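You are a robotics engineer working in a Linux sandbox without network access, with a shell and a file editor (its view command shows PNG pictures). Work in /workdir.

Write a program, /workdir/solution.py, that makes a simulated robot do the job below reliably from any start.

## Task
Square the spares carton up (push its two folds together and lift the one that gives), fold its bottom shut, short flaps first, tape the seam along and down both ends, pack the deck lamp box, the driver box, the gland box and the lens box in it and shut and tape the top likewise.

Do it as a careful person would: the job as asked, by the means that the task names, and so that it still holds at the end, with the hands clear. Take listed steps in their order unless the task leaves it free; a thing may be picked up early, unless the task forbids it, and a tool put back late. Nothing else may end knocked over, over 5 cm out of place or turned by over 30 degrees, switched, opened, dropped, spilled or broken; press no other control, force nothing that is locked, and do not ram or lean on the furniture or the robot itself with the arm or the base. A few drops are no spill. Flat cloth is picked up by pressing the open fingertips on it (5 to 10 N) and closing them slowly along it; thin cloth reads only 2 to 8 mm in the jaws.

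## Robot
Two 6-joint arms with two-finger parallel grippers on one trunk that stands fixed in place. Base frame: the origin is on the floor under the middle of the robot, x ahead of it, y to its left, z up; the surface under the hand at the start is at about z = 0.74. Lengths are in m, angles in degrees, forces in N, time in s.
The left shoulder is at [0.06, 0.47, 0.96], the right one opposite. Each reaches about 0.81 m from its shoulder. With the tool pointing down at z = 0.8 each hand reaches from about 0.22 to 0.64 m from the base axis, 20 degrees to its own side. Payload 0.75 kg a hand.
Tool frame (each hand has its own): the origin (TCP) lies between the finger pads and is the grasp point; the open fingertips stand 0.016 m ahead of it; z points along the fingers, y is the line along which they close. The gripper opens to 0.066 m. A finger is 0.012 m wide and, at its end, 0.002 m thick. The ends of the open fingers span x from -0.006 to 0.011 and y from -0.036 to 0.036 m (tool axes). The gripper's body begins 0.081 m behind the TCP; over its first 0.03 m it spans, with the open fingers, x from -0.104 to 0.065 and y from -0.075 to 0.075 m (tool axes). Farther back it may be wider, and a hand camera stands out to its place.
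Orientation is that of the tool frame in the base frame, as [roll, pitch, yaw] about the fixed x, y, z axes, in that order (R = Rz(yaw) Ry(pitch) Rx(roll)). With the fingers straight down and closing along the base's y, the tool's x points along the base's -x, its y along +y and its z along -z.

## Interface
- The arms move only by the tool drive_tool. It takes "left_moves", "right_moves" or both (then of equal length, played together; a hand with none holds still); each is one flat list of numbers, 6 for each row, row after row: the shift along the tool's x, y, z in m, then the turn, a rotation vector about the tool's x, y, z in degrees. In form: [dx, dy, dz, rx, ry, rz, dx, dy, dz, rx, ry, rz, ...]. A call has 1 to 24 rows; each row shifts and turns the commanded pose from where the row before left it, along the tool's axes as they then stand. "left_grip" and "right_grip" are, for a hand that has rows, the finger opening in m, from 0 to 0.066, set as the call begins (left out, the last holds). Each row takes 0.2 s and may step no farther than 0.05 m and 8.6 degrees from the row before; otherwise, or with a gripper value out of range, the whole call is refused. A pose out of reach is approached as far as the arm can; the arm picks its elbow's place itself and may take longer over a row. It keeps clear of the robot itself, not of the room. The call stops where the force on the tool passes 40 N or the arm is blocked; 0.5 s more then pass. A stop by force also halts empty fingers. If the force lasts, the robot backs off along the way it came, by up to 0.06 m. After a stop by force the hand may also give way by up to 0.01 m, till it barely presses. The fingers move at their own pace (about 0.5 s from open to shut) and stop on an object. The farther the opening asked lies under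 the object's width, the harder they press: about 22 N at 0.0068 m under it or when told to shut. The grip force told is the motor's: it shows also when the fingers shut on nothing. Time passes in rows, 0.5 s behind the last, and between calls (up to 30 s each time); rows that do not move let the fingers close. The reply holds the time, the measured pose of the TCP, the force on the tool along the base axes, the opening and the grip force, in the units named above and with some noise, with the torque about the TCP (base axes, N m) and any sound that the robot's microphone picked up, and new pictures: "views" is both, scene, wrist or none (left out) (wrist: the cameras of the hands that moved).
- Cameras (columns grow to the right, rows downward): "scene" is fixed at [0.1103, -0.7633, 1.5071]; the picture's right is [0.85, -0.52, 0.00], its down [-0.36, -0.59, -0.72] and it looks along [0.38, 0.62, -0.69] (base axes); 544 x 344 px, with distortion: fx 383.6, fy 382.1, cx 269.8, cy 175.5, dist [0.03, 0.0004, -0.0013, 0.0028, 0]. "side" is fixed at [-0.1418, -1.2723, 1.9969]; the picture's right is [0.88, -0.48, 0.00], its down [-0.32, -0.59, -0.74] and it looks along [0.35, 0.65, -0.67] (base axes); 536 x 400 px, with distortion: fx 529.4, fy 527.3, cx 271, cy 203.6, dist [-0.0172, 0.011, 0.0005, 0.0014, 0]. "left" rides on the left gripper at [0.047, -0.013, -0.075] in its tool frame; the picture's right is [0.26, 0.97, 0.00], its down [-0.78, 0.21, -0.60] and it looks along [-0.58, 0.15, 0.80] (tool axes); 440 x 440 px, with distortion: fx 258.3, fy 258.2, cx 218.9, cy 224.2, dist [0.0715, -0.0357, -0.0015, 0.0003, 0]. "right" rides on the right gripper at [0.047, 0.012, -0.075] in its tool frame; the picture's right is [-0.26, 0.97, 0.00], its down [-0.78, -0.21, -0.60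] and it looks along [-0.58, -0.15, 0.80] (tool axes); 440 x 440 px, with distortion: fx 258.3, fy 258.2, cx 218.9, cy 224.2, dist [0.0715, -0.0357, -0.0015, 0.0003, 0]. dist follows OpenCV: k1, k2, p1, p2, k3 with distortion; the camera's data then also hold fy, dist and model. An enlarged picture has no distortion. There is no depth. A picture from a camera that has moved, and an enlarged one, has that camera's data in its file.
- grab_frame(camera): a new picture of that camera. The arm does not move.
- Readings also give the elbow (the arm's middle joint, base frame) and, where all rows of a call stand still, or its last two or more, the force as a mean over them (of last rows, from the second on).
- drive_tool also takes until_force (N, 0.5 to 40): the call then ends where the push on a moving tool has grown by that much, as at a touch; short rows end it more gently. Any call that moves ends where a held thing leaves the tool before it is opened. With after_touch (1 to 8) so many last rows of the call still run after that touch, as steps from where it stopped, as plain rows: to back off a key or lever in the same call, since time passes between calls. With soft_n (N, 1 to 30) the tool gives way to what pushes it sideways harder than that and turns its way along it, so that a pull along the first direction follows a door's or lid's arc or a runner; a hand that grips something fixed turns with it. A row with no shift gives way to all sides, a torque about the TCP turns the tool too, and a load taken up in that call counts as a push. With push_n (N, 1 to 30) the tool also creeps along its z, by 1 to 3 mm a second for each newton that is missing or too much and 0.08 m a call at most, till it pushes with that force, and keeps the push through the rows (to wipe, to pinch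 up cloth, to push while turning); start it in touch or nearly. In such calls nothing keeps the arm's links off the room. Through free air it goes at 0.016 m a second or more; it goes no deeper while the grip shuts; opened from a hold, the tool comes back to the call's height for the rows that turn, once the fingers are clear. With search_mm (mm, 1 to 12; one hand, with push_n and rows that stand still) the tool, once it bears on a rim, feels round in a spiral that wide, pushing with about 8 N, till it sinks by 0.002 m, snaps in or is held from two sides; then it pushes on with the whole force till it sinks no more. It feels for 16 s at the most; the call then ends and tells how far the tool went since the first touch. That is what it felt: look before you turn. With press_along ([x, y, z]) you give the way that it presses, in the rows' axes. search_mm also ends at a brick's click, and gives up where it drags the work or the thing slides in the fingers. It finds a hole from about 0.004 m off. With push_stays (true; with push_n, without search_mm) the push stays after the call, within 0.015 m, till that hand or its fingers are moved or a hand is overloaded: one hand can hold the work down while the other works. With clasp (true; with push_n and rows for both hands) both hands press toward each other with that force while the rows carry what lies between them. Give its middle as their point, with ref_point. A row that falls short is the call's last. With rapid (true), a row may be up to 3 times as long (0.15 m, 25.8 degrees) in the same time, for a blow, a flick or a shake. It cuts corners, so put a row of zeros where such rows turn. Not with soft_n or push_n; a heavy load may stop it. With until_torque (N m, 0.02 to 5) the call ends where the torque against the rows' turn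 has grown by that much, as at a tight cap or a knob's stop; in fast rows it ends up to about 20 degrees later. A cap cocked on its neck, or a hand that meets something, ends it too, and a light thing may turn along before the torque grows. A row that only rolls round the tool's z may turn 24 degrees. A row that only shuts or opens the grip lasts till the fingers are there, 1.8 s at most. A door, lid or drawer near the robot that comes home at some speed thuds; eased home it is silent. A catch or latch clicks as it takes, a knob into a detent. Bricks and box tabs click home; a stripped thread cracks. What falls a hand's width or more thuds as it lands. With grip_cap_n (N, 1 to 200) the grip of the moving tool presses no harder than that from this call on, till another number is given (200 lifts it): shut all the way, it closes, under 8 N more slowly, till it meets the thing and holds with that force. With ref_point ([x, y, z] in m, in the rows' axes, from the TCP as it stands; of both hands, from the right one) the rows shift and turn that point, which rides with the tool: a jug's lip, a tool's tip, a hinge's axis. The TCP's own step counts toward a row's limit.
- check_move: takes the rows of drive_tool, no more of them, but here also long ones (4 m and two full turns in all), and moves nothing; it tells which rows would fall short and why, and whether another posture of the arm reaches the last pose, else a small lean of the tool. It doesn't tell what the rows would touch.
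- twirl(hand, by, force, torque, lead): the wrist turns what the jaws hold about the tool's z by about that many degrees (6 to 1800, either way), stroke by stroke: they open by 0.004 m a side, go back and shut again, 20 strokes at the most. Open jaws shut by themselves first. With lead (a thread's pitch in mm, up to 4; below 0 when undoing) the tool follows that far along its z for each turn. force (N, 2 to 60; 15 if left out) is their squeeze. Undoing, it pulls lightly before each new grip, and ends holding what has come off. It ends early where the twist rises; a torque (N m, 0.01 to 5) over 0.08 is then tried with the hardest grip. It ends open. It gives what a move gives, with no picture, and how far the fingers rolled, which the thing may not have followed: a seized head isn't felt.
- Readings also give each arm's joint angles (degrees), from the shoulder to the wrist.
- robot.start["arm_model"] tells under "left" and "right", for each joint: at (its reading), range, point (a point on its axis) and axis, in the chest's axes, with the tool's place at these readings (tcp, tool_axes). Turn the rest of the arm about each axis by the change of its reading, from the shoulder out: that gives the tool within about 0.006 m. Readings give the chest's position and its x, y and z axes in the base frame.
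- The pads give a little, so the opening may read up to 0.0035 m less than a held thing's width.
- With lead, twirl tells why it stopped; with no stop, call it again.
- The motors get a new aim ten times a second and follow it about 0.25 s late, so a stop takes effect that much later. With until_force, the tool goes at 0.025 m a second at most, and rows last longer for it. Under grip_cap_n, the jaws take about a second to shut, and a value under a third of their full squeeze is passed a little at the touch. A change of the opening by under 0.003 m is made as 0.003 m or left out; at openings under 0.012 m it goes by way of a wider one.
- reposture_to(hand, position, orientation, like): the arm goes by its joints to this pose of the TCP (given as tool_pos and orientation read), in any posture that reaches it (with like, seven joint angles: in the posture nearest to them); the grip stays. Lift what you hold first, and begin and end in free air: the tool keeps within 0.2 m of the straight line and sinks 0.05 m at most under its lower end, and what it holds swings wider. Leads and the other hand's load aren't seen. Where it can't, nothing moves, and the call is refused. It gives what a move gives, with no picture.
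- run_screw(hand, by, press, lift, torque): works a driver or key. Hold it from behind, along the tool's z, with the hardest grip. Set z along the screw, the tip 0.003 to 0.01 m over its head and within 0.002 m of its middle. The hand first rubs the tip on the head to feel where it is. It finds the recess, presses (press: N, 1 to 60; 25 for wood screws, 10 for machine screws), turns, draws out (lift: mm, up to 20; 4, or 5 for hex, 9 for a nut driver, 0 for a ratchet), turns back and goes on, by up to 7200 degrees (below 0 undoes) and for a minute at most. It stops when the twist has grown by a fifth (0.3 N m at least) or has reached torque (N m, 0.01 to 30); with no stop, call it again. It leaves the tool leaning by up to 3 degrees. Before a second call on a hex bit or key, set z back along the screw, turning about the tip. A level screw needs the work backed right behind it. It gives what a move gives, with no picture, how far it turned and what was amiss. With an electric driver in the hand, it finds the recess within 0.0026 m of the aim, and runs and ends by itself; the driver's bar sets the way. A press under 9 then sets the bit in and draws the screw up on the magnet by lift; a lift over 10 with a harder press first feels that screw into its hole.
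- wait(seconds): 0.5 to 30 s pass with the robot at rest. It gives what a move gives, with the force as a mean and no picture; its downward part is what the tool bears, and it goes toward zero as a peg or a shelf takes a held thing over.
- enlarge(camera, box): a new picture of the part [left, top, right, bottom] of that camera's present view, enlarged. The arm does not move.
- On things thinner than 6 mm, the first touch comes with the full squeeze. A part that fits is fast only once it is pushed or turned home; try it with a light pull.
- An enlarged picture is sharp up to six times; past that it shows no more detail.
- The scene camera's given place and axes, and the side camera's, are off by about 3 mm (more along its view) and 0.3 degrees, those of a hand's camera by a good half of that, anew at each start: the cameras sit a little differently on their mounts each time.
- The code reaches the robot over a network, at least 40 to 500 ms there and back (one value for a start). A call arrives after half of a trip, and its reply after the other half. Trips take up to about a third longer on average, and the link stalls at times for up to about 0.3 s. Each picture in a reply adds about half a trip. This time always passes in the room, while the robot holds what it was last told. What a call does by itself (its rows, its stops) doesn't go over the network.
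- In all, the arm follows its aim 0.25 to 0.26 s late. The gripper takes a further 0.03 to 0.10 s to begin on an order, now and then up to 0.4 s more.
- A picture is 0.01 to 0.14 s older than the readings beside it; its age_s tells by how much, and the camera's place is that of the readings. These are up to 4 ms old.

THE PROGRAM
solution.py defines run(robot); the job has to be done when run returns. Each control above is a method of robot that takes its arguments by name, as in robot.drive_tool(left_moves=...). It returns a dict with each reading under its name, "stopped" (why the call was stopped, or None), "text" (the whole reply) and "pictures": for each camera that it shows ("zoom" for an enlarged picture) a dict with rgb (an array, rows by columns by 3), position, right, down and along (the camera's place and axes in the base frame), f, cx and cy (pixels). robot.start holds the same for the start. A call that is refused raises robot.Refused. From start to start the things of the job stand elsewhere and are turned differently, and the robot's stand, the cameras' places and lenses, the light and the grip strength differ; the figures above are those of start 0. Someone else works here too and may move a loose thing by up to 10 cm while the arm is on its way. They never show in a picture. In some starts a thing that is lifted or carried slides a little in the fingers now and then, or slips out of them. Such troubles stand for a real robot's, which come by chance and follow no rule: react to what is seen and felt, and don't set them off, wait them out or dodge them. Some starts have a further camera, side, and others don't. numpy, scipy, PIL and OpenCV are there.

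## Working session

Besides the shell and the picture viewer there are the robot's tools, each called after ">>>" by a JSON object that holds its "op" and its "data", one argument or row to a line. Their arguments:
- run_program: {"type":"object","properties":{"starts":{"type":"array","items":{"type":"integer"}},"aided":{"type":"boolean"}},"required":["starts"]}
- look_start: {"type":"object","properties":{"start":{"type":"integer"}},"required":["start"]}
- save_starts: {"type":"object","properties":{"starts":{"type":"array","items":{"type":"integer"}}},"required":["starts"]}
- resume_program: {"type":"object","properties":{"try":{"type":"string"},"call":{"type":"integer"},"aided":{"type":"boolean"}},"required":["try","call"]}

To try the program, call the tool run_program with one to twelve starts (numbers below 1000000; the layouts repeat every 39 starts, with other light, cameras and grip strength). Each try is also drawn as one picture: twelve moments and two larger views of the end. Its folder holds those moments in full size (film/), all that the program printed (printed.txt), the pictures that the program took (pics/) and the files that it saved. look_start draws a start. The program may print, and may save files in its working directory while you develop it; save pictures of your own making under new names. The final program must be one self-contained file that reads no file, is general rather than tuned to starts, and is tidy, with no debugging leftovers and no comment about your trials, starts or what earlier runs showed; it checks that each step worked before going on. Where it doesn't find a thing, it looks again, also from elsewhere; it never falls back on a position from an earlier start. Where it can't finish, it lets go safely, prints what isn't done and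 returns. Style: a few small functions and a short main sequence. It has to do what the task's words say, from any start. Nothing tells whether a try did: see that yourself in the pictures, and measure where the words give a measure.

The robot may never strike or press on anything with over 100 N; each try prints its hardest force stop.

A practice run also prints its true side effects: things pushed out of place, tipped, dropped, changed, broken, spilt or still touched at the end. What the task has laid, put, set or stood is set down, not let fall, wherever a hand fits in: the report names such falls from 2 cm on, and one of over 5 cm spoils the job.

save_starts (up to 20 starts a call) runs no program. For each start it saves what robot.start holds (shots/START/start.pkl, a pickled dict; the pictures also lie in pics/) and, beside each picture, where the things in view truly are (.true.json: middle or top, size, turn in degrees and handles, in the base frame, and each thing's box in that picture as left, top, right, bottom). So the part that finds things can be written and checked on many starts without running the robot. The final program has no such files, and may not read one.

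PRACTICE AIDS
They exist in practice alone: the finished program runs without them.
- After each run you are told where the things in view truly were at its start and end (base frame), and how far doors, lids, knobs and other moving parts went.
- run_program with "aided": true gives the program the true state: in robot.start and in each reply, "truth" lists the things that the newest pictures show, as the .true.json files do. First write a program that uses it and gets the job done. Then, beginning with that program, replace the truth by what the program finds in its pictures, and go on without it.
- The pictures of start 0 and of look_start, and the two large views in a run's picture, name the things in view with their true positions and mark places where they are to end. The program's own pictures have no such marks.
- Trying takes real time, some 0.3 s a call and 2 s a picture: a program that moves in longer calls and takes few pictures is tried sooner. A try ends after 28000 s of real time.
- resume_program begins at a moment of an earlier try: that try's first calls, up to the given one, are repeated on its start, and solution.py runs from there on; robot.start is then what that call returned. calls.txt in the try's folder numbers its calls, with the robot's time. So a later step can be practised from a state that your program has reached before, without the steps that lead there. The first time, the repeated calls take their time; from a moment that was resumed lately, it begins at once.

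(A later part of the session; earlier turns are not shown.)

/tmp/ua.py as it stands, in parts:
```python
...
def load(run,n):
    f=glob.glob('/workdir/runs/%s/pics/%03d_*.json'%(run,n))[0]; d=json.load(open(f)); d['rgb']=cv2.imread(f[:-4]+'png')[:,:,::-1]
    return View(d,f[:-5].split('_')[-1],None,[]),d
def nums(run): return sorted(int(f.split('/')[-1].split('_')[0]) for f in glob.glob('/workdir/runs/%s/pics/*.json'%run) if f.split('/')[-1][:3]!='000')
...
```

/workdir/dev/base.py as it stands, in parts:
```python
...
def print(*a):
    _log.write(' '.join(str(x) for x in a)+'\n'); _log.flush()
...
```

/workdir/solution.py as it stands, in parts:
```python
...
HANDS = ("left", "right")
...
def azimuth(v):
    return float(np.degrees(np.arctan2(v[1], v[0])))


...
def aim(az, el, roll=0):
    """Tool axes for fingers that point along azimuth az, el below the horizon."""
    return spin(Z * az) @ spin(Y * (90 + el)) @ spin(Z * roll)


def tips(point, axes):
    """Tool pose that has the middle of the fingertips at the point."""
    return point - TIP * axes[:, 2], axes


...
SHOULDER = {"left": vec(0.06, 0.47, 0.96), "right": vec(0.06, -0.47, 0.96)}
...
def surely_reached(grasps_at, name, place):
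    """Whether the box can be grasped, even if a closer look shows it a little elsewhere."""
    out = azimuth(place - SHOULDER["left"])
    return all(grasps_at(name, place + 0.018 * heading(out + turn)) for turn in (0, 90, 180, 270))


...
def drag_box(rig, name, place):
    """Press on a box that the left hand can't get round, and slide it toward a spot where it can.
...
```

View /workdir/pics/t.png

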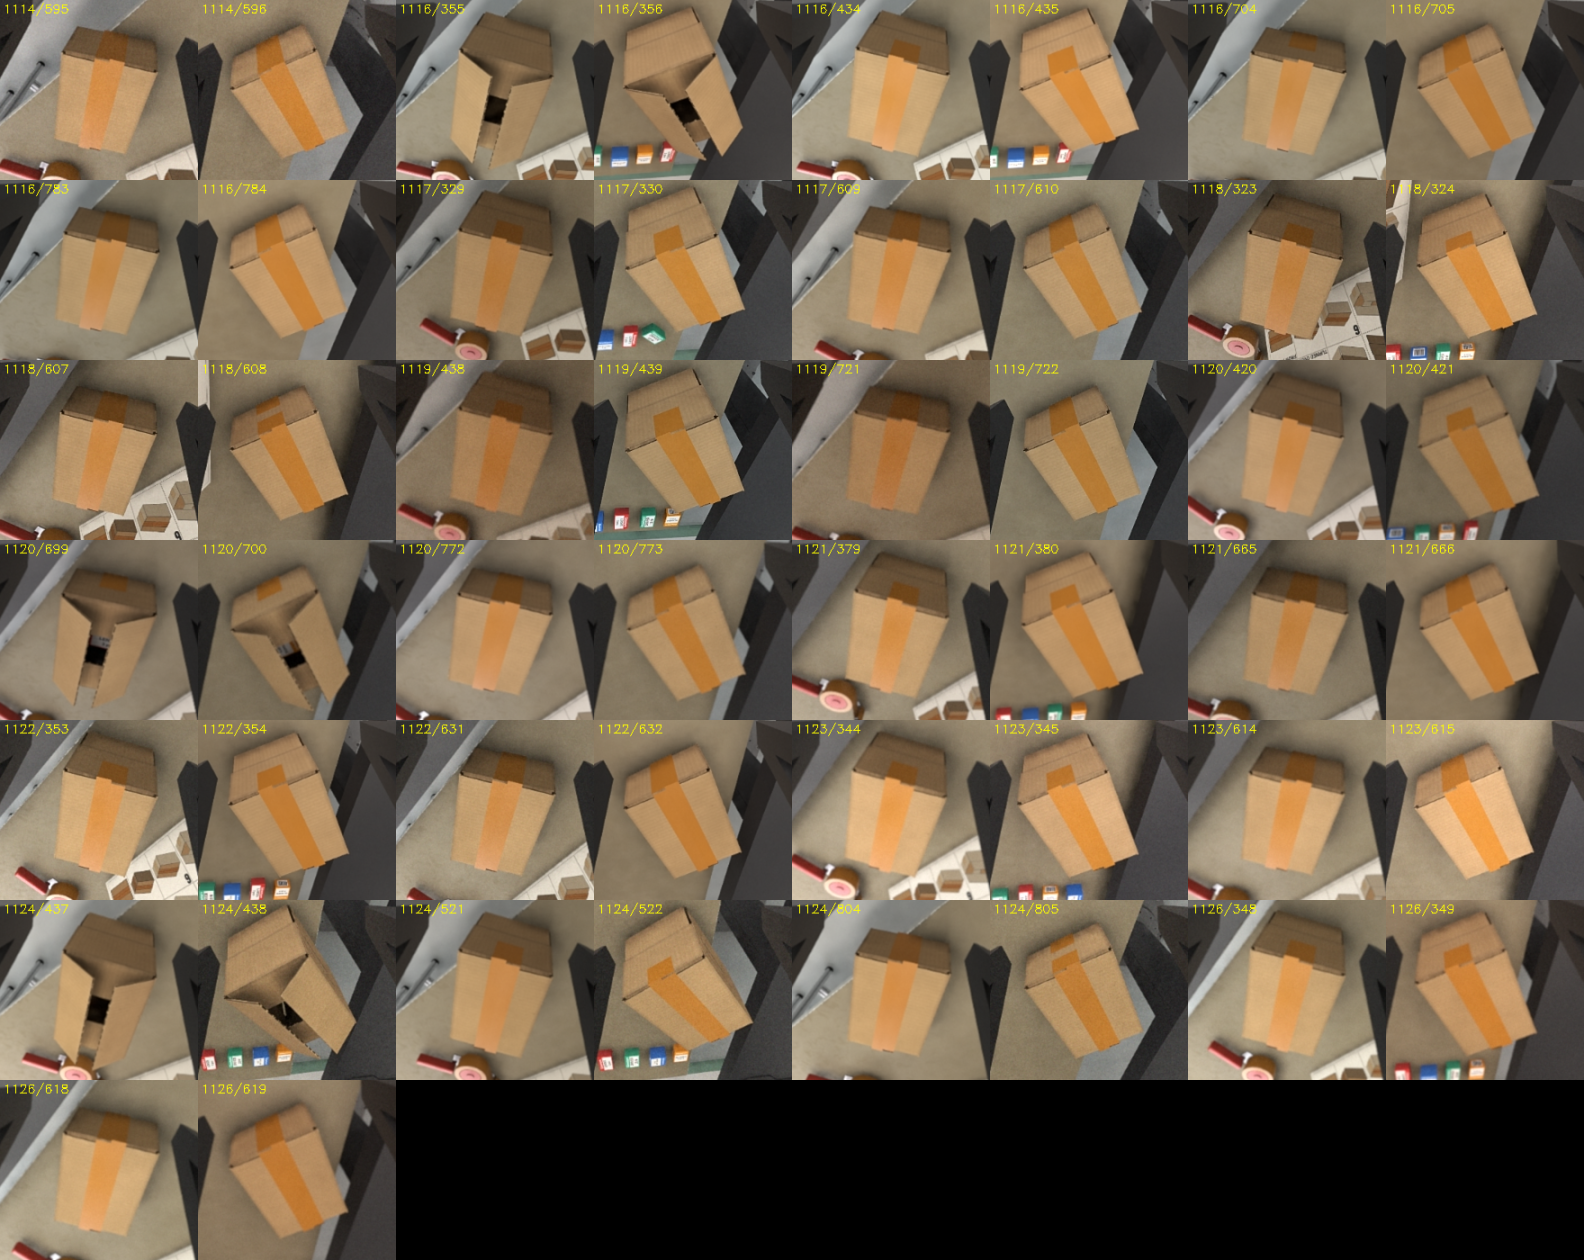

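```bash
cd /workdir; cat /tmp/ub.py; cat /tmp/ua.py; ls runs/107_start1118; ls runs/107_start1118/film; cat runs/107_start1118/printed.txt | tail -20; python3 - <<'E'
exec(open('/tmp/ub.py').read())
print(nums('107_start1118'))
print(nums('107_start1114'))
E
```

```text
exec(open('/tmp/ua.py').read().split('if __name')[0])
import pickle,os
MOUNT={'left':np.column_stack([(0.26,0.97,0),(-0.78,0.21,-0.60),(-0.58,0.15,0.80)]),'right':np.column_stack([(-0.26,0.97,0),(-0.78,-0.21,-0.60),(-0.58,-0.15,0.80)])}
MOUNT={h:Rotation.from_matrix(m).as_matrix() for h,m in MOUNT.items()}
class Run:
    def __init__(s,run):
        s.run=run; s.N=nums(run); s.casts={h:[] for h in HANDS}; s.err=None; f='/tmp/cal_%s.pkl'%run
        views=[s.view(n) for n in s.N[:13]]
        if os.path.exists(f): s.err=pickle.load(open(f,'rb')); return
        place=spot_flat(views[:1]); good=[v for v in views[1:] if loose_fit(v,place)>0.85]
        l,r,place,ag=arm_errors(good,place); s.err={'left':l,'right':r}; pickle.dump(s.err,open(f,'wb')); print('cal',place,ag.sum(),l,r)
    def view(s,n):
        v,d=load(s.run,n); h=v.hand; R=v.axes@MOUNT[h].T; R=Rotation.from_matrix(R).as_matrix(); p=v.eye-R@vec(0.047,0.012*MIRROR[h],-0.075)
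        v=View(d,h,best_posture(h,[(p,R)])[1],s.casts[h]); v.d=d
        if s.err: v.correct(s.err[h])
        return v
    def see(s,n,*exp):
        global views_from_both_sides
        s.vs=[s.view(n),s.view(n+1)]
        views_from_both_sides=lambda rig,t:[s.vs]
        return see_carton(None,*exp)
    def show(s,c): return np.hstack([draw(v,v.d,c.model()) for v in s.vs])
def tell(c): return '%d %s %.1f sh%.1f %s'%(c.stance,np.round(c.place[:2]*1e3),c.az,c.shear,np.round(c.flaps))
def grid(ims,cols,sc):
    ims=ims+[ims[0]*0]*(-len(ims)%cols)
    cv2.imwrite('/workdir/pics/t.png',cv2.resize(np.vstack([np.hstack(ims[i:i+cols]) for i in range(0,len(ims),cols)]),None,fx=sc,fy=sc,interpolation=cv2.INTER_AREA))
import sys,json,glob
for f in ('core','sight','survey','things','find','steps','job'): exec(open('/workdir/dev/%s.py'%f).read())
np.set_printoptions(precision=3,suppress=True,linewidth=170)
def load(run,n):
    f=glob.glob('/workdir/runs/%s/pics/%03d_*.json'%(run,n))[0]; d=json.load(open(f)); d['rgb']=cv2.imread(f[:-4]+'png')[:,:,::-1]
    return View(d,f[:-5].split('_')[-1],None,[]),d
def nums(run): return sorted(int(f.split('/')[-1].split('_')[0]) for f in glob.glob('/workdir/runs/%s/pics/*.json'%run) if f.split('/')[-1][:3]!='000')
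def draw(v,d,panels,col=(0,255,0),im=None):
    im=d["rgb"][:,:,::-1].copy() if im is None else im
    for p in panels:
        u,w=v.pixels(p); cv2.polylines(im,[np.column_stack([u,w]).round().astype(np.int32)],True,col,1,cv2.LINE_AA)
    return im
def sheet(run,ns,cols=4,sc=0.7):
    ims=[]
    for n in ns:
        im=np.ascontiguousarray(load(run,n)[1]['rgb'][:,:,::-1]); im=cv2.resize(im,None,fx=sc,fy=sc); cv2.putText(im,str(n),(3,14),0,0.5,(0,255,255),1); ims.append(im)
    ims+=[ims[0]*0]*(-len(ims)%cols)
    cv2.imwrite('/workdir/pics/t.png',np.vstack([np.hstack(ims[i:i+cols]) for i in range(0,len(ims),cols)]))
if __name__=='__main__':
    run=sys.argv[1]; N=nums(run); ns=eval(sys.argv[2]); print(ns); sheet(run,ns,*[eval(a) for a in sys.argv[3:]])
calls.txt
film
film.png
pics
printed.txt
solution.py
00_0s.png
01_40s.png
02_77s.png
03_117s.png
04_167s.png
05_242s.png
06_337s.png
07_478s.png
08_662s.png
09_774s.png
10_904s.png
11_1047s.png
Done: squaring the carton up.
Done: shutting its bottom.
Done: taping its bottom.
Done: packing the boxes.
Done: shutting its top.
Done: taping its top.
[5, 7, 10, 12, 15, 17, 20, 24, 26, 29, 31, 34, 36, 40, 43, 46, 58, 70, 82, 95, 97, 101, 102, 124, 125, 146, 147, 161, 162, 171, 173, 188, 189, 213, 214, 241, 242, 244, 247, 260, 266, 277, 279, 317, 320, 321, 323, 324, 337, 338, 351, 352, 361, 362, 365, 368, 380, 381, 384, 387, 401, 402, 405, 408, 422, 423, 426, 429, 441, 442, 445, 453, 454, 467, 468, 493, 494, 523, 524, 526, 528, 540, 545, 552, 554, 566, 601, 604, 605, 607, 608]
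[4, 7, 10, 12, 15, 18, 20, 24, 27, 30, 32, 35, 37, 41, 44, 46, 60, 72, 85, 87, 91, 92, 110, 111, 133, 134, 149, 150, 159, 160, 174, 175, 201, 202, 229, 230, 232, 235, 250, 256, 258, 272, 274, 308, 311, 313, 315, 316, 329, 330, 343, 344, 353, 354, 357, 360, 373, 374, 377, 380, 392, 394, 397, 400, 412, 413, 416, 418, 421, 433, 434, 438, 447, 448, 461, 462, 486, 487, 514, 515, 517, 519, 533, 540, 554, 556, 588, 592, 593, 595, 596]
```

```bash
cd /workdir; python3 /tmp/ua.py 107_start1118 "[361,362,368,380,381,387,401,402,408,422,423,429,441,442,445,453,454,467]" 6 0.6; cp pics/t.png pics/t1118.png; python3 /tmp/ua.py 107_start1114 "[311,313,315,316,329,330,433,434,438,447,448,592]" 6 0.6; cp pics/t.png pics/t1114.png
```

```text
[361, 362, 368, 380, 381, 387, 401, 402, 408, 422, 423, 429, 441, 442, 445, 453, 454, 467]
[311, 313, 315, 316, 329, 330, 433, 434, 438, 447, 448, 592]
```

View /workdir/pics/t1118.png

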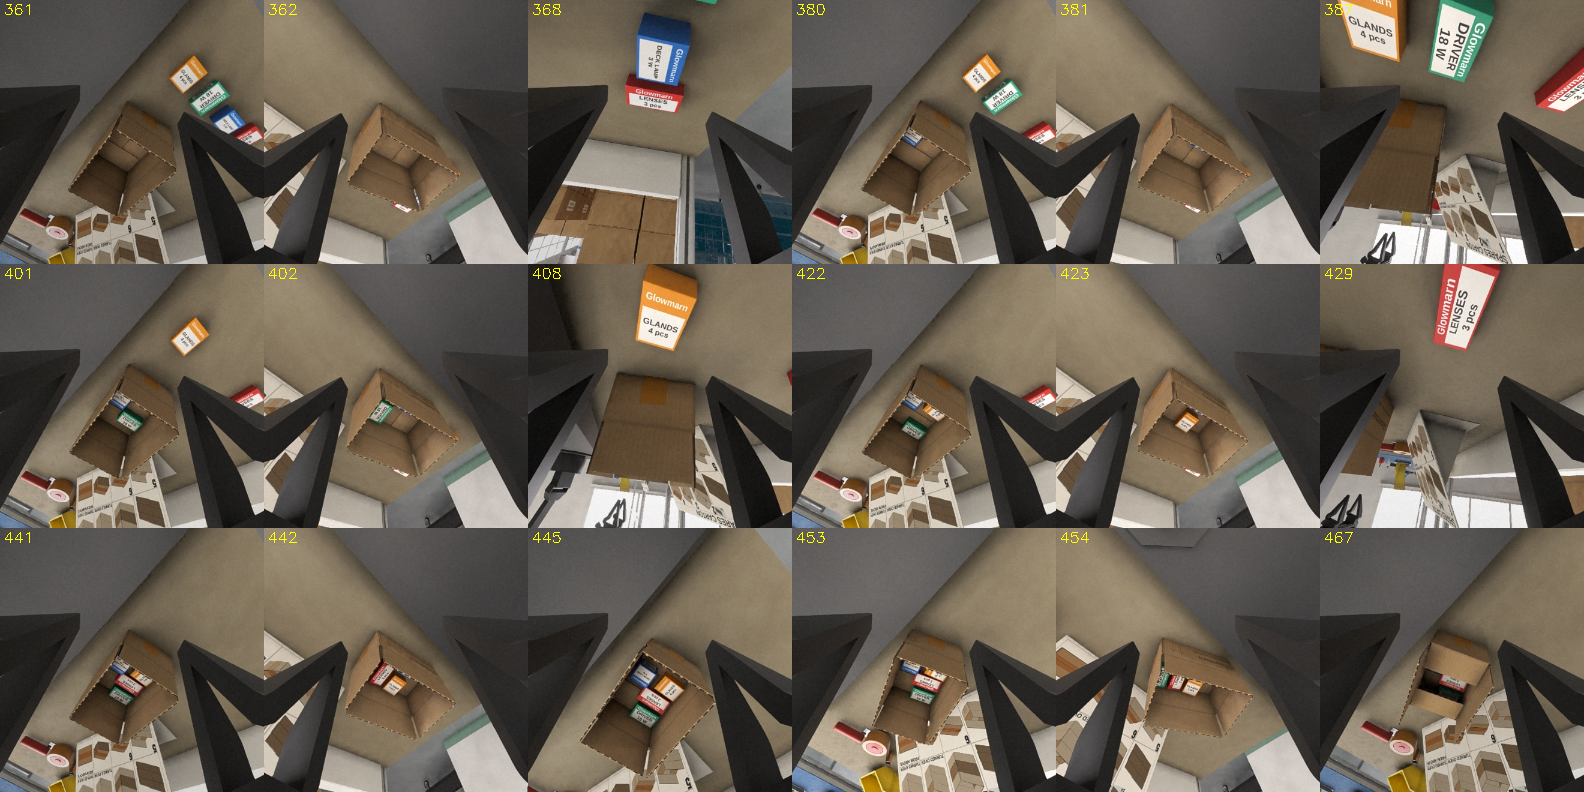

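View /workdir/pics/t1114.png

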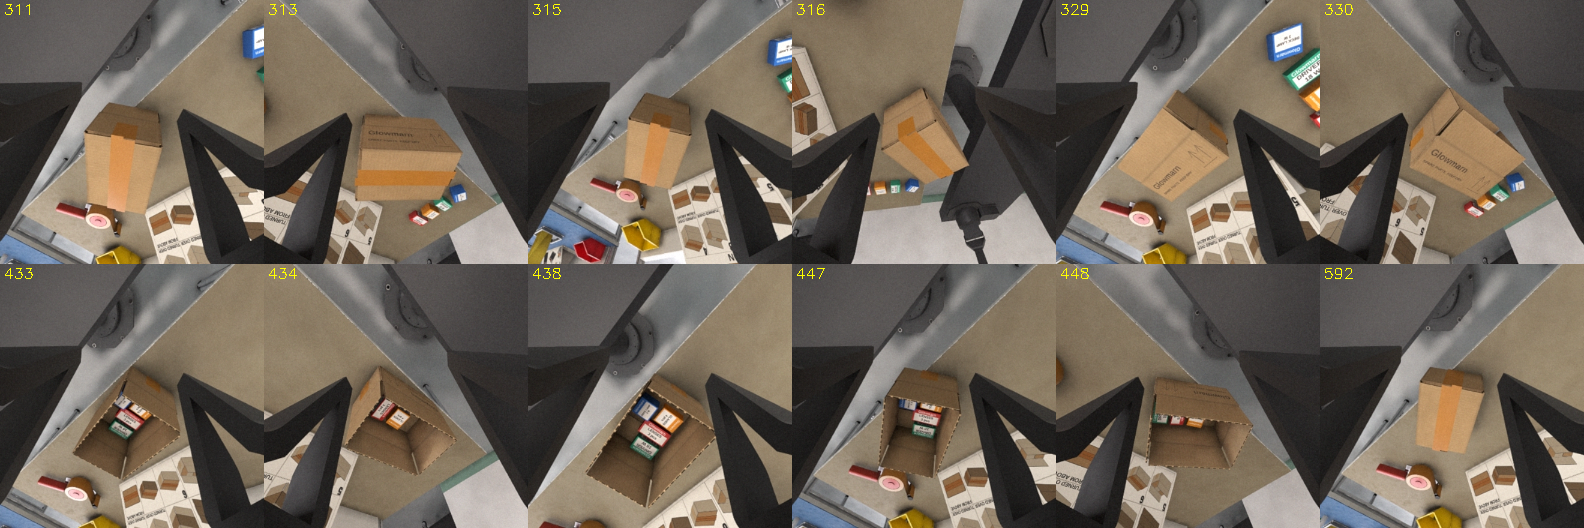

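```bash
cd /workdir; python3 - <<'E'
import cv2,glob,numpy as np
ims=[]
for s in [1114,1115,1116,1117,1118,1119,1120,1121,1122,1123,1124,1126]:
    f=sorted(glob.glob('runs/107_start%d/film/*.png'%s))[-1]
    im=cv2.imread(f); print(s,f,im.shape)
    im=cv2.resize(im,(520,int(520*im.shape[0]/im.shape[1]))); im=cv2.resize(im,(520,340))
    cv2.putText(im,str(s),(3,18),0,0.6,(0,255,255),2); ims.append(im)
cv2.imwrite('pics/tend.png',np.vstack([np.hstack(ims[i:i+3]) for i in range(0,12,3)]))
E
cat runs/107_start1115/printed.txt; grep -n "def drag_box" -A45 solution.py; grep -n "def within_reach" -A25 solution.py; grep -n "BODY_EDGE" solution.py
```

```text
1114 runs/107_start1114/film/11_941s.png (400, 640, 3)
1115 runs/107_start1115/film/11_177s.png (400, 640, 3)
1116 runs/107_start1116/film/11_1266s.png (400, 640, 3)
1117 runs/107_start1117/film/11_1061s.png (400, 640, 3)
1118 runs/107_start1118/film/11_1047s.png (400, 640, 3)
1119 runs/107_start1119/film/11_1310s.png (400, 640, 3)
1120 runs/107_start1120/film/11_1238s.png (400, 640, 3)
1121 runs/107_start1121/film/11_1112s.png (400, 640, 3)
1122 runs/107_start1122/film/11_1006s.png (400, 640, 3)
1123 runs/107_start1123/film/11_1153s.png (400, 640, 3)
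1124 runs/107_start1124/film/11_1411s.png (400, 640, 3)
1126 runs/107_start1126/film/11_1126s.png (400, 640, 3)
Broke off: the driver box is out of reach.
Broke off: the driver box is out of reach.
Broke off: the driver box is out of reach.
Broke off: the driver box is out of reach.
Broke off: the driver box is out of reach.
Broke off: the driver box is out of reach.
Broke off: the driver box is out of reach.
Broke off: the driver box is out of reach.
Broke off: the driver box is out of reach.
Broke off: the driver box is out of reach.
Gave up: the boxes couldn't be put aside. Not done: squaring the carton up, shutting its bottom, taping its bottom, packing the boxes, shutting its top, taping its top.
1598:def drag_box(rig, name, place):
1599-    """Press on a box that the left hand can't get round, and slide it toward a spot where it can.
1600-    At the end of the reach the arm is soft: the hand starts flat, bears on deeper, and rises on the way."""
1601-    way = vec(*(EASY_SPOT - place[:2]), 0)
1602-    start = vec(*place[:2], TABLE + BOXES[name][2]) - 0.005 * unit(way)
1603-    points = [start + share * way * min(1, 0.14 / norm(way)) for share in np.linspace(0, 1, 5)]
1604-    tilts = [(el, el) for el in (70, 60, 50, 44, 38)] + [(el, 60) for el in (38, 34, 30)]
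1605-    for margin, tilt, hand, inward in itertools.product((4, 1), tilts, HANDS, (False, True)):
1606-        path = [tips(point, aim(190 if inward else azimuth(point - SHOULDER[hand]), el))
1607-                for point, el in zip(points, np.linspace(*tilt, 5))]
1608-        path = [up(path[0], 0.08), up(path[0], 0.025), *path, up(path[-1], 0.09)]
1609-        if within_reach(hand, path, margin):
1610-            rig.travel(**{hand: path})
1611-            rig.move(**{hand: path[1]}, step=0.02, grips={hand: 0.018})
1612-            rig.bear(np.interp(tilt[0], (38, 50), (3, 1)), **{hand: path[2:-1]})
1613-            rig.move(**{hand: path[-1]})
1614-            return rig.go_home("right")
1615-    raise Failed(f"the {name} is out of reach")
1616-
1617-
1618-def pull_box(rig, name, place):
1619-    """Pinch a far box by its near end, and set it down nearer."""
1620-    grasp = take_box(rig, name, place, far_grasps, 0.06)
1621-    set_box_down(rig, moved(grasp, 0.12 * unit(vec(*(EASY_SPOT - place[:2]), 0))))
1622-
1623-
1624-def park(rig, name, boxes, places):
1625-    """Stand the box out of the carton's way, by the left arm; gives its new place."""
1626-    if not surely_reached(box_grasps, name, boxes[name]):
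1627-        far = min(norm(boxes[name][:2] - SHOULDER[hand][:2]) for hand in HANDS) > 0.71
1628-        return (pull_box if far and far_grasps(name, boxes[name]) else drag_box)(rig, name, boxes[name])
1629-    grasp = take_box(rig, name, boxes[name], box_grasps, 0.08)
1630-    x = max(places.parking, key=lambda x: min([0.08] + [norm((x, PARKING_Y) - place[:2])
1631-                                                        for other, place in boxes.items() if other != name]))
1632-    el = np.degrees(np.arcsin(min(-grasp[1][2, 2], 1)))
1633-    set_box_down(rig, tips(vec(x, PARKING_Y, TABLE + 0.012), aim(-90, el)))
1634-    return vec(x, PARKING_Y, 90)
1635-
1636-
1637-def pack(rig, name, place, carton):
1638-    """Set the box down in the carton, clear of where the short flaps will be bent in.
1639-    One that doesn't go down to the floor is laid on the others."""
1640-    along, across, push = PACKING[name]
1641-    side, height = np.sign(across), max(FLOOR + BOXES[name][2] - 0.011, 0.028)
1642-
1643-    def pose(lift, shift=0.0):
180:def within_reach(hand, poses, margin=4):
181-    """Whether the arm can follow the poses, with its hand clear of the robot's own front edge."""
182-    corners = np.concatenate([point + HAND_CORNERS @ axes.T for point, axes in poses])
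183-    return (max(stretch(hand, pose) for pose in poses) < REACH - 0.008 and best_posture(hand, poses)[0] > margin
184-            and np.hypot(*np.maximum(corners[:, ::2] - BODY_EDGE, 0).T).min() > 0.02)
185-
186-
187-def gravity(hand, q, load):
188-    """Torque of the arm's weight and its load (kg, place in the tool) about each joint."""
189-    elbow, wrist, point, fore, rolled, tool = chain(hand, q)
190-    side, root = MIRROR[hand], SHOULDER[hand]
191-    masses = [((root + elbow) / 2, 0.8, 2), ((elbow + wrist) / 2, 0.6, 3),
192-              (wrist + 0.075 * tool[:, 2], 0.9, 6), (point + tool @ load[1], load[0], 6)]
193-    axes = [(root, Z), (root, fore[:, 1]), (elbow, fore[:, 1]), (wrist, side * fore[:, 2]),
194-            (wrist, rolled[:, 1]), (wrist, side * tool[:, 2])]
195-    return vec(*[sum(9.81 * mass * (axis[1] * (at - on)[0] - axis[0] * (at - on)[1])
196-                     for at, mass, joints in masses if j < joints) for j, (on, axis) in enumerate(axes)])
197-
198-
199-# ------------------------------------------------------------------ motion
200-
201-NO_LOAD = (0.0, vec(0, 0, 0))
202-HOME = {"left": (vec(0.33, 0.28, 1.0), aim(-40, 80)), "right": (vec(0.33, -0.36, 1.0), aim(20, 80))}
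203-
204-
205-class Arm:
104:REACH, BODY_EDGE = 0.598, vec(0.18, 0.83)
184:            and np.hypot(*np.maximum(corners[:, ::2] - BODY_EDGE, 0).T).min() > 0.02)
543:    index = np.flatnonzero((ahead != behind) & (points[:, 0] > BODY_EDGE[0] + 0.01))
```

View /workdir/pics/tend.png

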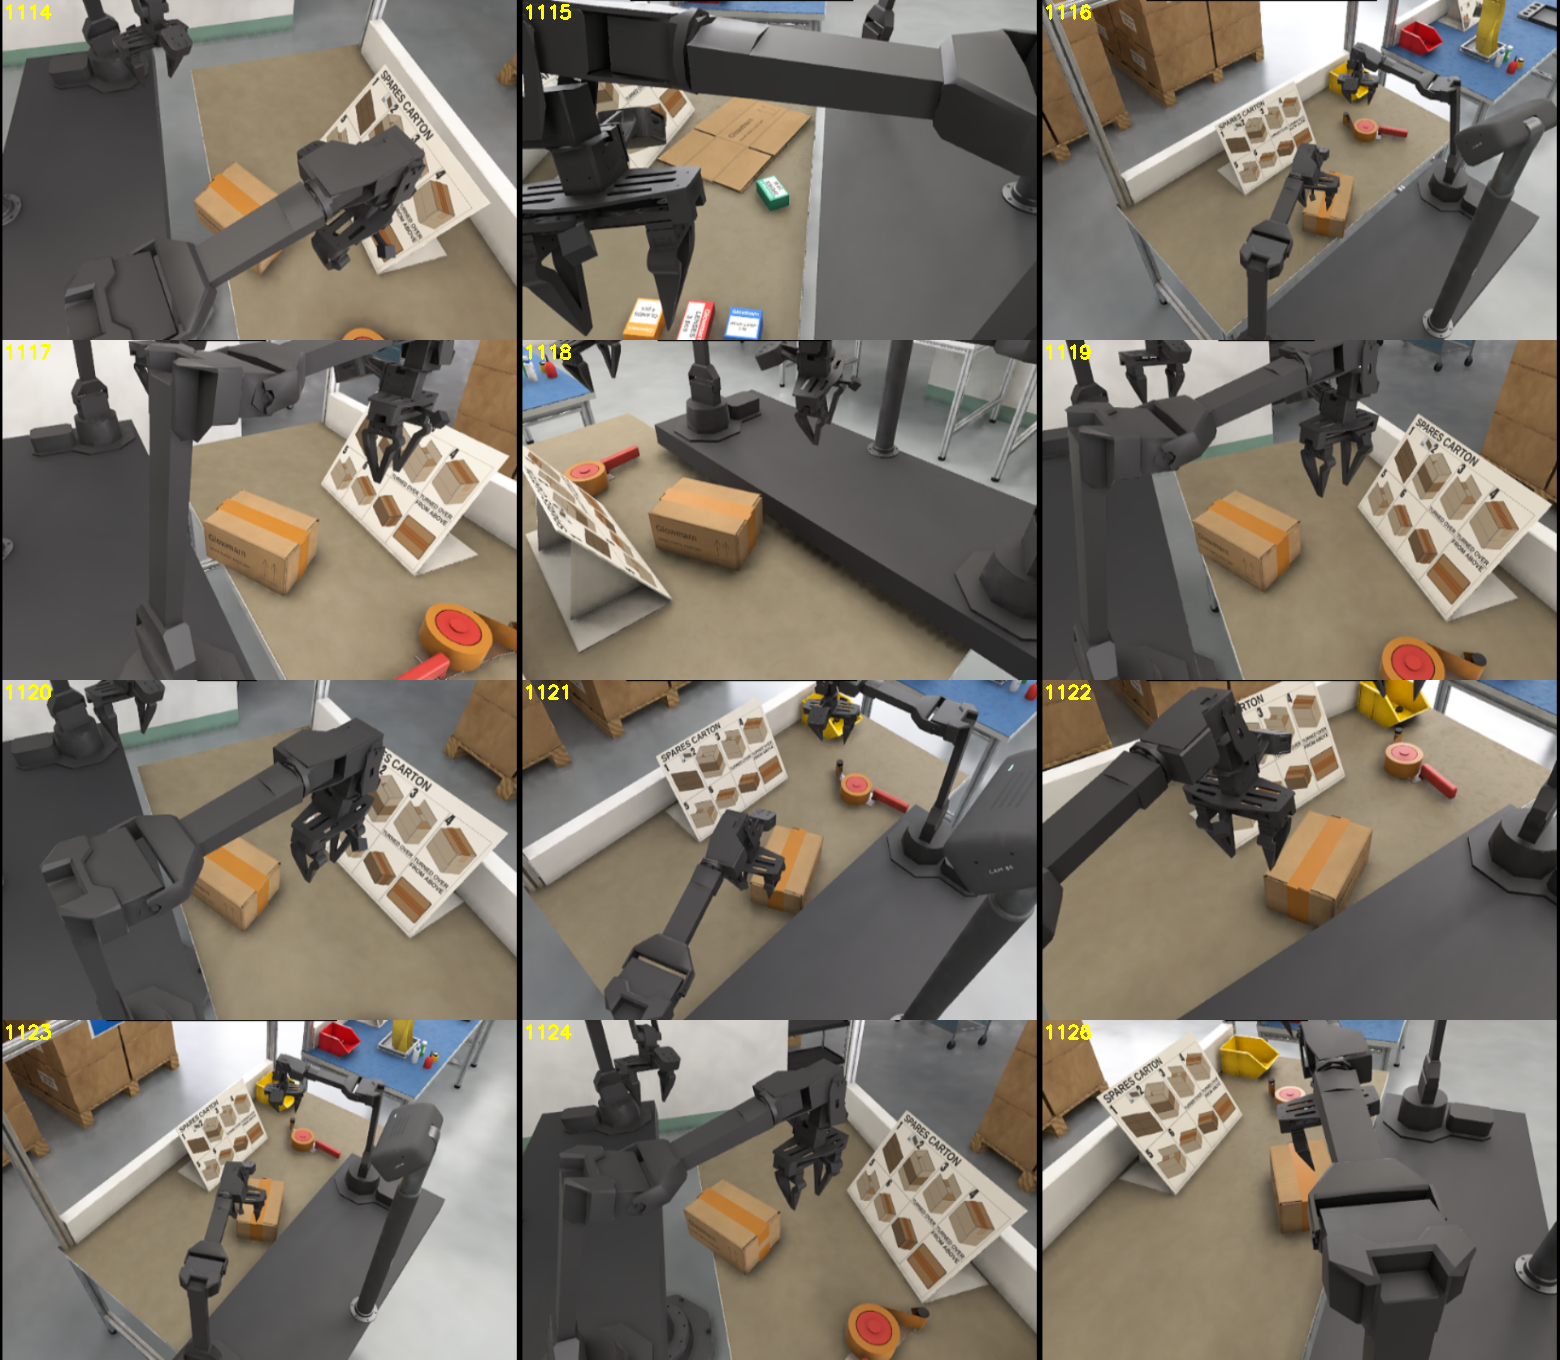

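```bash
cd /workdir; tail -30 runs/107_start1115/calls.txt | cut -c1-160; grep -n "def clear_table\|def park_boxes\|put aside" solution.py; grep -n "def surely_reached" -A14 solution.py; grep -n "def box_grasps" -A22 solution.py;  grep -n "def find_box" -A40 solution.py | head -120; python3 - <<'E'
import importlib.util,numpy as np
sp=importlib.util.spec_from_file_location('s','/workdir/solution.py'); s=importlib.util.module_from_spec(sp); sp.loader.exec_module(s)
class Rig:
    def travel(self,**k): print('path by',list(k), np.round(list(k.values())[0][2][0],3)); raise StopIteration
for p in [(0.284,-0.056,-58),(0.275,-0.056,-58),(0.284,-0.066,-58),(0.29,-0.05,-58)]:
    name=[n for n in s.BOXES if 'driver' in n][0]
    print(p,s.surely_reached(s.box_grasps,name,np.array(p)))
    try: s.drag_box(Rig(),name,np.array(p))
    except StopIteration: pass
    except s.Failed as e: print(e)
print(s.EASY_SPOT)
E
```

```text
95 139.3 s drive_tool
96 139.3 s grab_frame
97 141.1 s drive_tool
98 142.3 s drive_tool
99 144.1 s drive_tool
100 144.2 s grab_frame
101 147.2 s drive_tool
102 147.2 s grab_frame
103 149.2 s drive_tool
104 150.4 s drive_tool
105 152.2 s drive_tool
106 152.3 s grab_frame
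107 155.2 s drive_tool
108 155.3 s grab_frame
109 157.3 s drive_tool
110 158.5 s drive_tool
111 160.3 s drive_tool
112 160.4 s grab_frame
113 163.3 s drive_tool
114 163.4 s grab_frame
115 165.0 s drive_tool
116 166.2 s drive_tool
117 167.9 s drive_tool
118 168.0 s grab_frame
119 171.0 s drive_tool
120 171.1 s grab_frame
121 173.1 s drive_tool
122 174.2 s drive_tool
123 175.4 s drive_tool
124 176.6 s drive_tool
1698:def park_boxes(rig, places):
1709:    raise Failed("the boxes couldn't be put aside")
1575:def surely_reached(grasps_at, name, place):
1576-    """Whether the box can be grasped, even if a closer look shows it a little elsewhere."""
1577-    out = azimuth(place - SHOULDER["left"])
1578-    return all(grasps_at(name, place + 0.018 * heading(out + turn)) for turn in (0, 90, 180, 270))
1579-
1580-
1581-def take_box(rig, name, place, grasps_at, lift):
1582-    grasp = close_in(rig, "left", place, partial(spot_box, name), partial(grasps_at, name), lift)
1583-    rig.grip(left=0)
1584-    if not -0.005 < rig.width("left") - BOXES[name][1] < 0.004:
1585-        raise Failed(f"the fingers missed the {name}")
1586-    rig.arms["left"].taken_from = grasp
1587-    rig.move(left=up(grasp, lift))
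1588-    return grasp
1589-
1552:def box_grasps(name, place, els=(90, 80, 70, 60, 50), ahead=0.0, height=0.012, margin=4):
1553-    """The grasps across the box that the left arm reaches, the best first."""
1554-    options = []
1555-    for el, turn in itertools.product(els, range(0, 360, 90 if name == "deck lamp box" else 180)):
1556-        az = place[2] + turn
1557-        grasp = tips(vec(*place[:2], TABLE + height) + ahead * heading(az), aim(az, el))
1558-        if within_reach("left", [hover(grasp), up(grasp, 0.05), grasp], margin):
1559-            options.append((abs(wrap(az - azimuth(grasp[0] - SHOULDER["left"]))) / 20 - el, grasp))
1560-    return [grasp for _, grasp in sorted(options, key=lambda o: o[0])]
1561-
1562-
1563-def packing_grasps(name, place):
1564-    """The grasps for packing; none where the hand would come too near the carton."""
1565-    els = [PACKING_EL] if place[1] > PARKING_Y - 0.05 else []
1566-    return box_grasps(name, place, els, 0.036 - abs(PACKING[name][1]), BOXES[name][2] - 0.011)
1567-
1568-
1569-def far_grasps(name, place):
1570-    """Flat grasps on the near end of a box at the end of the reach."""
1571-    ahead = 0.02 - BOXES[name][0] / 2
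1572-    return [grasp for margin in (3, 0) for grasp in box_grasps(name, place, (44, 39, 34), ahead, 0.022, margin)]
1573-
1574-
910:def find_boxes(rig, names, carton=None):
911-    """Places of the named boxes. Where a colour shows but no whole box, that spot is looked at from other sides."""
912-    sights = [(0.38, 0.15, -50), (0.42, 0.25, -80), (0.48, 0.05, -60), (0.44, 0.25, -15), (0.3, 0.05, -70),
913-              (0.42, -0.08, -75), (0.54, 0.2, -35)]
914-    boxes, sights, hints = {}, sights[1:] + sights[:1] if carton else sights, {}
915-    while sights and len(boxes) < len(names):
916-        x, y, az = next((spots for name, spots in hints.items() if spots and name not in boxes), sights).pop(0)
917-        view, = look_at(rig, vec(x, y, TABLE), 0.48, left=(az, 62))
918-        if carton:
919-            view.hide(view.covered(carton.model()))
920-        for name in set(names) - set(boxes):
921-            if (place := spot_box(name, view)) is not None:
922-                boxes[name] = place
923-            elif name not in hints and len(spots := glimpses(name, view)):
924-                hints[name] = [(*spots[0], az) for az in (-85, -120, -45)]
925-    return boxes
926-
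927-
928-def gun_views(rig):
929-    """Views of the table to the right of the carton."""
930-    for x, y, az in ((0.42, -0.6, -10), (0.4, -0.7, -35), (0.44, -0.36, 25), (0.36, -0.76, -60), (0.3, -0.5, 0),
931-                     (0.58, -0.5, 0)):
932-        yield look_at(rig, vec(x, y, TABLE), 0.44, right=(az, 64))[0]
933-
934-
935-def find_gun(rig):
936-    """Place and turn of the tape gun, if it lies on its side plate. Only a view that shows its handle counts."""
937-    handle = np.linspace((-0.15, -0.018, 0.04), (-0.03, -0.018, 0.04), 12)
938-    for view in gun_views(rig):
939-        if (place := spot_gun(view)) is not None:
940-            points = vec(*place[:2], TABLE) + handle @ spin(Z * place[2]).T
941-            if np.isfinite(view.sample(view.unless_robot(view.tint), points)).mean() > 0.2:
942-                return place
943-    return None
944-
945-
946-def carved(views, colour, places):
947-    """Which places have the colour in all the views that show them, and in two at least."""
948-    values = np.array([view.sample(view.unless_robot(view.colour(*colour)), places) for view in views])
949-    return ~(values < 0.5).any(0) & ((values >= 0.5).sum(0) > 1)
950-
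(0.284, -0.056, -58) True
the driver box is out of reach
(0.275, -0.056, -58) False
the driver box is out of reach
(0.284, -0.066, -58) False
the driver box is out of reach
(0.29, -0.05, -58) True
path by ['left'] [ 0.285 -0.049  0.785]
[0.42 0.15]
```

```bash
cd /workdir; for d in runs/*; do s=${d##*start}; if [[ $s =~ ^[0-9]+$ ]] && (( s % 39 == 23 )); then echo $d; tail -n 2 $d/printed.txt | cut -c1-100; fi; done; ls shots | head -50 | tr '\n' ' '; sed -n 1698,1710p solution.py; grep -n "HAND_CORNERS" -A2 solution.py | head; cat dev/mkf.sh; grep -n "def drag_box" dev/*.py | grep -v final; nproc
cat > /tmp/hole.py <<'E'
import importlib.util,numpy as np,sys
from multiprocessing import Pool
sp=importlib.util.spec_from_file_location('s',sys.argv[1]); s=importlib.util.module_from_spec(sp); sp.loader.exec_module(s)
class Rig:
    def travel(self,**k):
        h=list(k)[0]; z=k[h][2][1][:,2]; raise StopIteration('%s%4d/%d'%(h[0],np.degrees(np.arctan2(z[1],z[0])),round(np.degrees(np.arcsin(-z[2])))))
def f(p):
    try: s.drag_box(Rig(),'driver box',np.array([*p,-58]))
    except StopIteration as e: return e.value
    except s.Failed: return '   --   '
xs=np.arange(0.2,0.33,0.02); ys=np.arange(-0.14,0.31,0.04)
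with Pool() as P: R=P.map(f,[(x,y) for x in xs for y in ys])
print('     ',' '.join('%8.2f'%y for y in ys))
for i,x in enumerate(xs): print('%.2f '%x,' '.join(R[i*len(ys):(i+1)*len(ys)]))
E
OMP_NUM_THREADS=1 timeout 60 python3 /tmp/hole.py solution.py
```

```text
runs/095_start23
Broke off: the fingers missed the driver box.
runs/107_start1115
Broke off: the driver box is out of reach.
Gave up: the boxes couldn't be put aside. Not done: squaring the carton up, shutting its bottom, tap
0 1 10 11 12 13 14 15 16 17 18 19 2 20 21 22 23 24 25 26 27 28 29 3 30 31 32 33 34 35 36 37 38 4 5 6 7 8 9 def park_boxes(rig, places):
    """Clear the table's middle; the boxes are looked for anew after any trouble, and at the end."""
    for _ in range(10):
        boxes = find_boxes(rig, BOXES)
        waiting = [name for name in boxes if boxes[name][1] < PARKING_Y - 0.035]
        if not waiting:
            return
        for name in sorted(waiting, key=lambda name: (not surely_reached(box_grasps, name, boxes[name]), -boxes[name][1])):
            boxes[name] = tried(rig, park, name, boxes, places)
            if boxes[name] is None:
                break
    raise Failed("the boxes couldn't be put aside")

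105:HAND_CORNERS = np.array([*itertools.product((-0.025, 0.045), (-0.062, 0.062), (-0.075, -0.05, -0.025)),
106-                         (0, -0.036, TIP), (0, 0.036, TIP)])
107-SAG = vec(0, 0.205, 0.12, 0.9, 0.4, 0.9)
--
182:    corners = np.concatenate([point + HAND_CORNERS @ axes.T for point, axes in poses])
183-    return (max(stretch(hand, pose) for pose in poses) < REACH - 0.008 and best_posture(hand, poses)[0] > margin
184-            and np.hypot(*np.maximum(corners[:, ::2] - BODY_EDGE, 0).T).min() > 0.02)
#!/bin/bash
cd /workdir; cat dev/head.py dev/core.py dev/sight.py dev/survey.py dev/things.py dev/find.py dev/steps.py dev/job.py dev/main.py | grep -v "# DEV" > solution.py; python3 -m py_compile solution.py; wc -l solution.py
dev/diag.py:1595:def drag_box(rig, name, place):
dev/steps.py:513:def drag_box(rig, name, place):
dev/steps_074.py:360:def drag_box(rig, name, place):
dev/steps_076.py:390:def drag_box(rig, name, place):
dev/steps_078.py:406:def drag_box(rig, name, place):
dev/steps_082.py:454:def drag_box(rig, name, place):
dev/steps_087.py:457:def drag_box(rig, name, place):
dev/steps_090.py:460:def drag_box(rig, name, place):
dev/steps_093.py:469:def drag_box(rig, name, place):
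dev/steps_094.py:485:def drag_box(rig, name, place):
dev/steps_096.py:490:def drag_box(rig, name, place):
dev/steps_098.py:492:def drag_box(rig, name, place):
dev/steps_100.py:507:def drag_box(rig, name, place):
dev/steps_101.py:507:def drag_box(rig, name, place):
2
         -0.14    -0.10    -0.06    -0.02     0.02     0.06     0.10     0.14     0.18     0.22     0.26     0.30
0.20     --       --       --       --       --       --       --       --       --       --       --       --   
0.22  r-170/60    --    l-170/60 l-170/60 l-170/60 l-170/60 l-170/60 l-170/60 l-170/60 l-170/60 l-170/60 l-170/60
0.24  r-170/70    --    l-170/70 l-170/70 l-170/70 l-170/70 l-170/70 l-170/70 l-170/70 l-170/70 l-170/70 l-170/70
0.26  r-170/70    --       --    l-170/70 l-170/70 l-170/70 l-170/70 l-170/70 l-170/70 l-170/70 l-170/70 l-170/70
0.28     --       --       --    l-170/70 l-170/70 l-170/70 l-170/70 l-170/70 l-170/70 l-170/70 l-170/70 l-170/70
0.30  r  53/70 l -67/70 l -66/70 l -64/70 l -62/70 l -60/70 l -57/70 l -54/70 l -50/70 l -46/70 l -41/70 l -35/70
0.32  r  51/70 l -65/70 l -64/70 l -62/70 l -60/70 l -58/70 l -55/70 l -52/70 l -48/70 l -44/70 l -38/70 l -32/70
```

```bash
cd /workdir; cp dev/steps.py dev/steps_102.py; python3 - <<'E'
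import json,glob
for f in glob.glob('/workdir/shots/23/**/*.true.json',recursive=True)[:1]:
    d=json.load(open(f)); print(str(d)[:1200])
s=open('dev/steps.py').read()
old="""    for margin, tilt, hand, inward in itertools.product((4, 1), tilts, HANDS, (False, True)):
        path = [tips(point, aim(190 if inward else azimuth(point - SHOULDER[hand]), el))
"""
new="""    stances = [*itertools.product((4, 1), tilts, HANDS, (None, 190)),
               *itertools.product((4, 1), tilts, HANDS, (215, 240, 265, 145, 120, 95))]
    for margin, tilt, hand, az in stances:
        path = [tips(point, aim(az or azimuth(point - SHOULDER[hand]), el))
"""
assert s.count(old)==1
open('dev/steps.py','w').write(s.replace(old,new))
E
dev/mkf.sh; diff solution.py dev/final_102.py; time OMP_NUM_THREADS=1 timeout 60 python3 /tmp/hole.py solution.py
```

```text
{'time_s': 0.0, 'things': [{'name': 'spares carton', 'centre': [0.43, -0.21, 0.742], 'size': [0.22, 0.101, 0.004], 'yaw': -113.0, 'tilt': 0, 'foot_top_z': [0.74, 0.743], 'box': [163, 260, 209, 276]}, {'name': 'deck lamp box', 'centre': [0.284, 0.218, 0.761], 'size': [0.052, 0.052, 0.042], 'yaw': -123.0, 'tilt': 0, 'foot_top_z': [0.74, 0.782], 'box': [339, 284, 374, 320]}, {'name': 'spares carton inside', 'top': [0.389, -0.192, 0.818], 'size': [0.208, 0.138], 'yaw': -113.0}, {'name': 'driver box', 'centre': [0.284, -0.056, 0.755], 'size': [0.075, 0.046, 0.03], 'yaw': -58.0, 'tilt': 0, 'foot_top_z': [0.74, 0.77], 'box': [244, 217, 280, 244]}, {'name': 'gland box', 'centre': [0.396, 0.019, 0.756], 'size': [0.05, 0.066, 0.032], 'yaw': -47.0, 'tilt': 0, 'foot_top_z': [0.74, 0.772], 'box': [237, 262, 263, 295]}, {'name': 'lens box', 'centre': [0.369, 0.163, 0.753], 'size': [0.088, 0.044, 0.026], 'yaw': 104.0, 'tilt': 0, 'foot_top_z': [0.74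, 0.766], 'box': [284, 293, 333, 335]}, {'name': 'spares carton back bottom flap', 'centre': [0.29, -0.313, 0.751], 'handles': [[0.249, -0.335, 0.751]], 'moves': 'turns', 'axis': [-0.39, -0.92, 0.0], 'pivot': [0.325, -0.328, 0.751], 'now': 0.0, 'shut_op
1878 solution.py
1605,1608c1605,1606
<     stances = [*itertools.product((4, 1), tilts, HANDS, (None, 190)),
<                *itertools.product((4, 1), tilts, HANDS, (215, 240, 265, 145, 120, 95))]
<     for margin, tilt, hand, az in stances:
<         path = [tips(point, aim(az or azimuth(point - SHOULDER[hand]), el))
---
>     for margin, tilt, hand, inward in itertools.product((4, 1), tilts, HANDS, (False, True)):
>         path = [tips(point, aim(190 if inward else azimuth(point - SHOULDER[hand]), el))
         -0.14    -0.10    -0.06    -0.02     0.02     0.06     0.10     0.14     0.18     0.22     0.26     0.30
0.20     --       --       --       --       --       --       --       --       --       --       --       --   
0.22  r-170/60    --    l-170/60 l-170/60 l-170/60 l-170/60 l-170/60 l-170/60 l-170/60 l-170/60 l-170/60 l-170/60
0.24  r-170/70 l-145/60 l-170/70 l-170/70 l-170/70 l-170/70 l-170/70 l-170/70 l-170/70 l-170/70 l-170/70 l-170/70
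0.26  r-170/70 r 145/70 l-145/70 l-170/70 l-170/70 l-170/70 l-170/70 l-170/70 l-170/70 l-170/70 l-170/70 l-170/70
0.28  r 145/70 l-120/70 l-145/70 l-170/70 l-170/70 l-170/70 l-170/70 l-170/70 l-170/70 l-170/70 l-170/70 l-170/70
0.30  r  53/70 l -67/70 l -66/70 l -64/70 l -62/70 l -60/70 l -57/70 l -54/70 l -50/70 l -46/70 l -41/70 l -35/70
0.32  r  51/70 l -65/70 l -64/70 l -62/70 l -60/70 l -58/70 l -55/70 l -52/70 l -48/70 l -44/70 l -38/70 l -32/70
real	0m7.613s
user	0m9.067s
sys	0m0.065s
```

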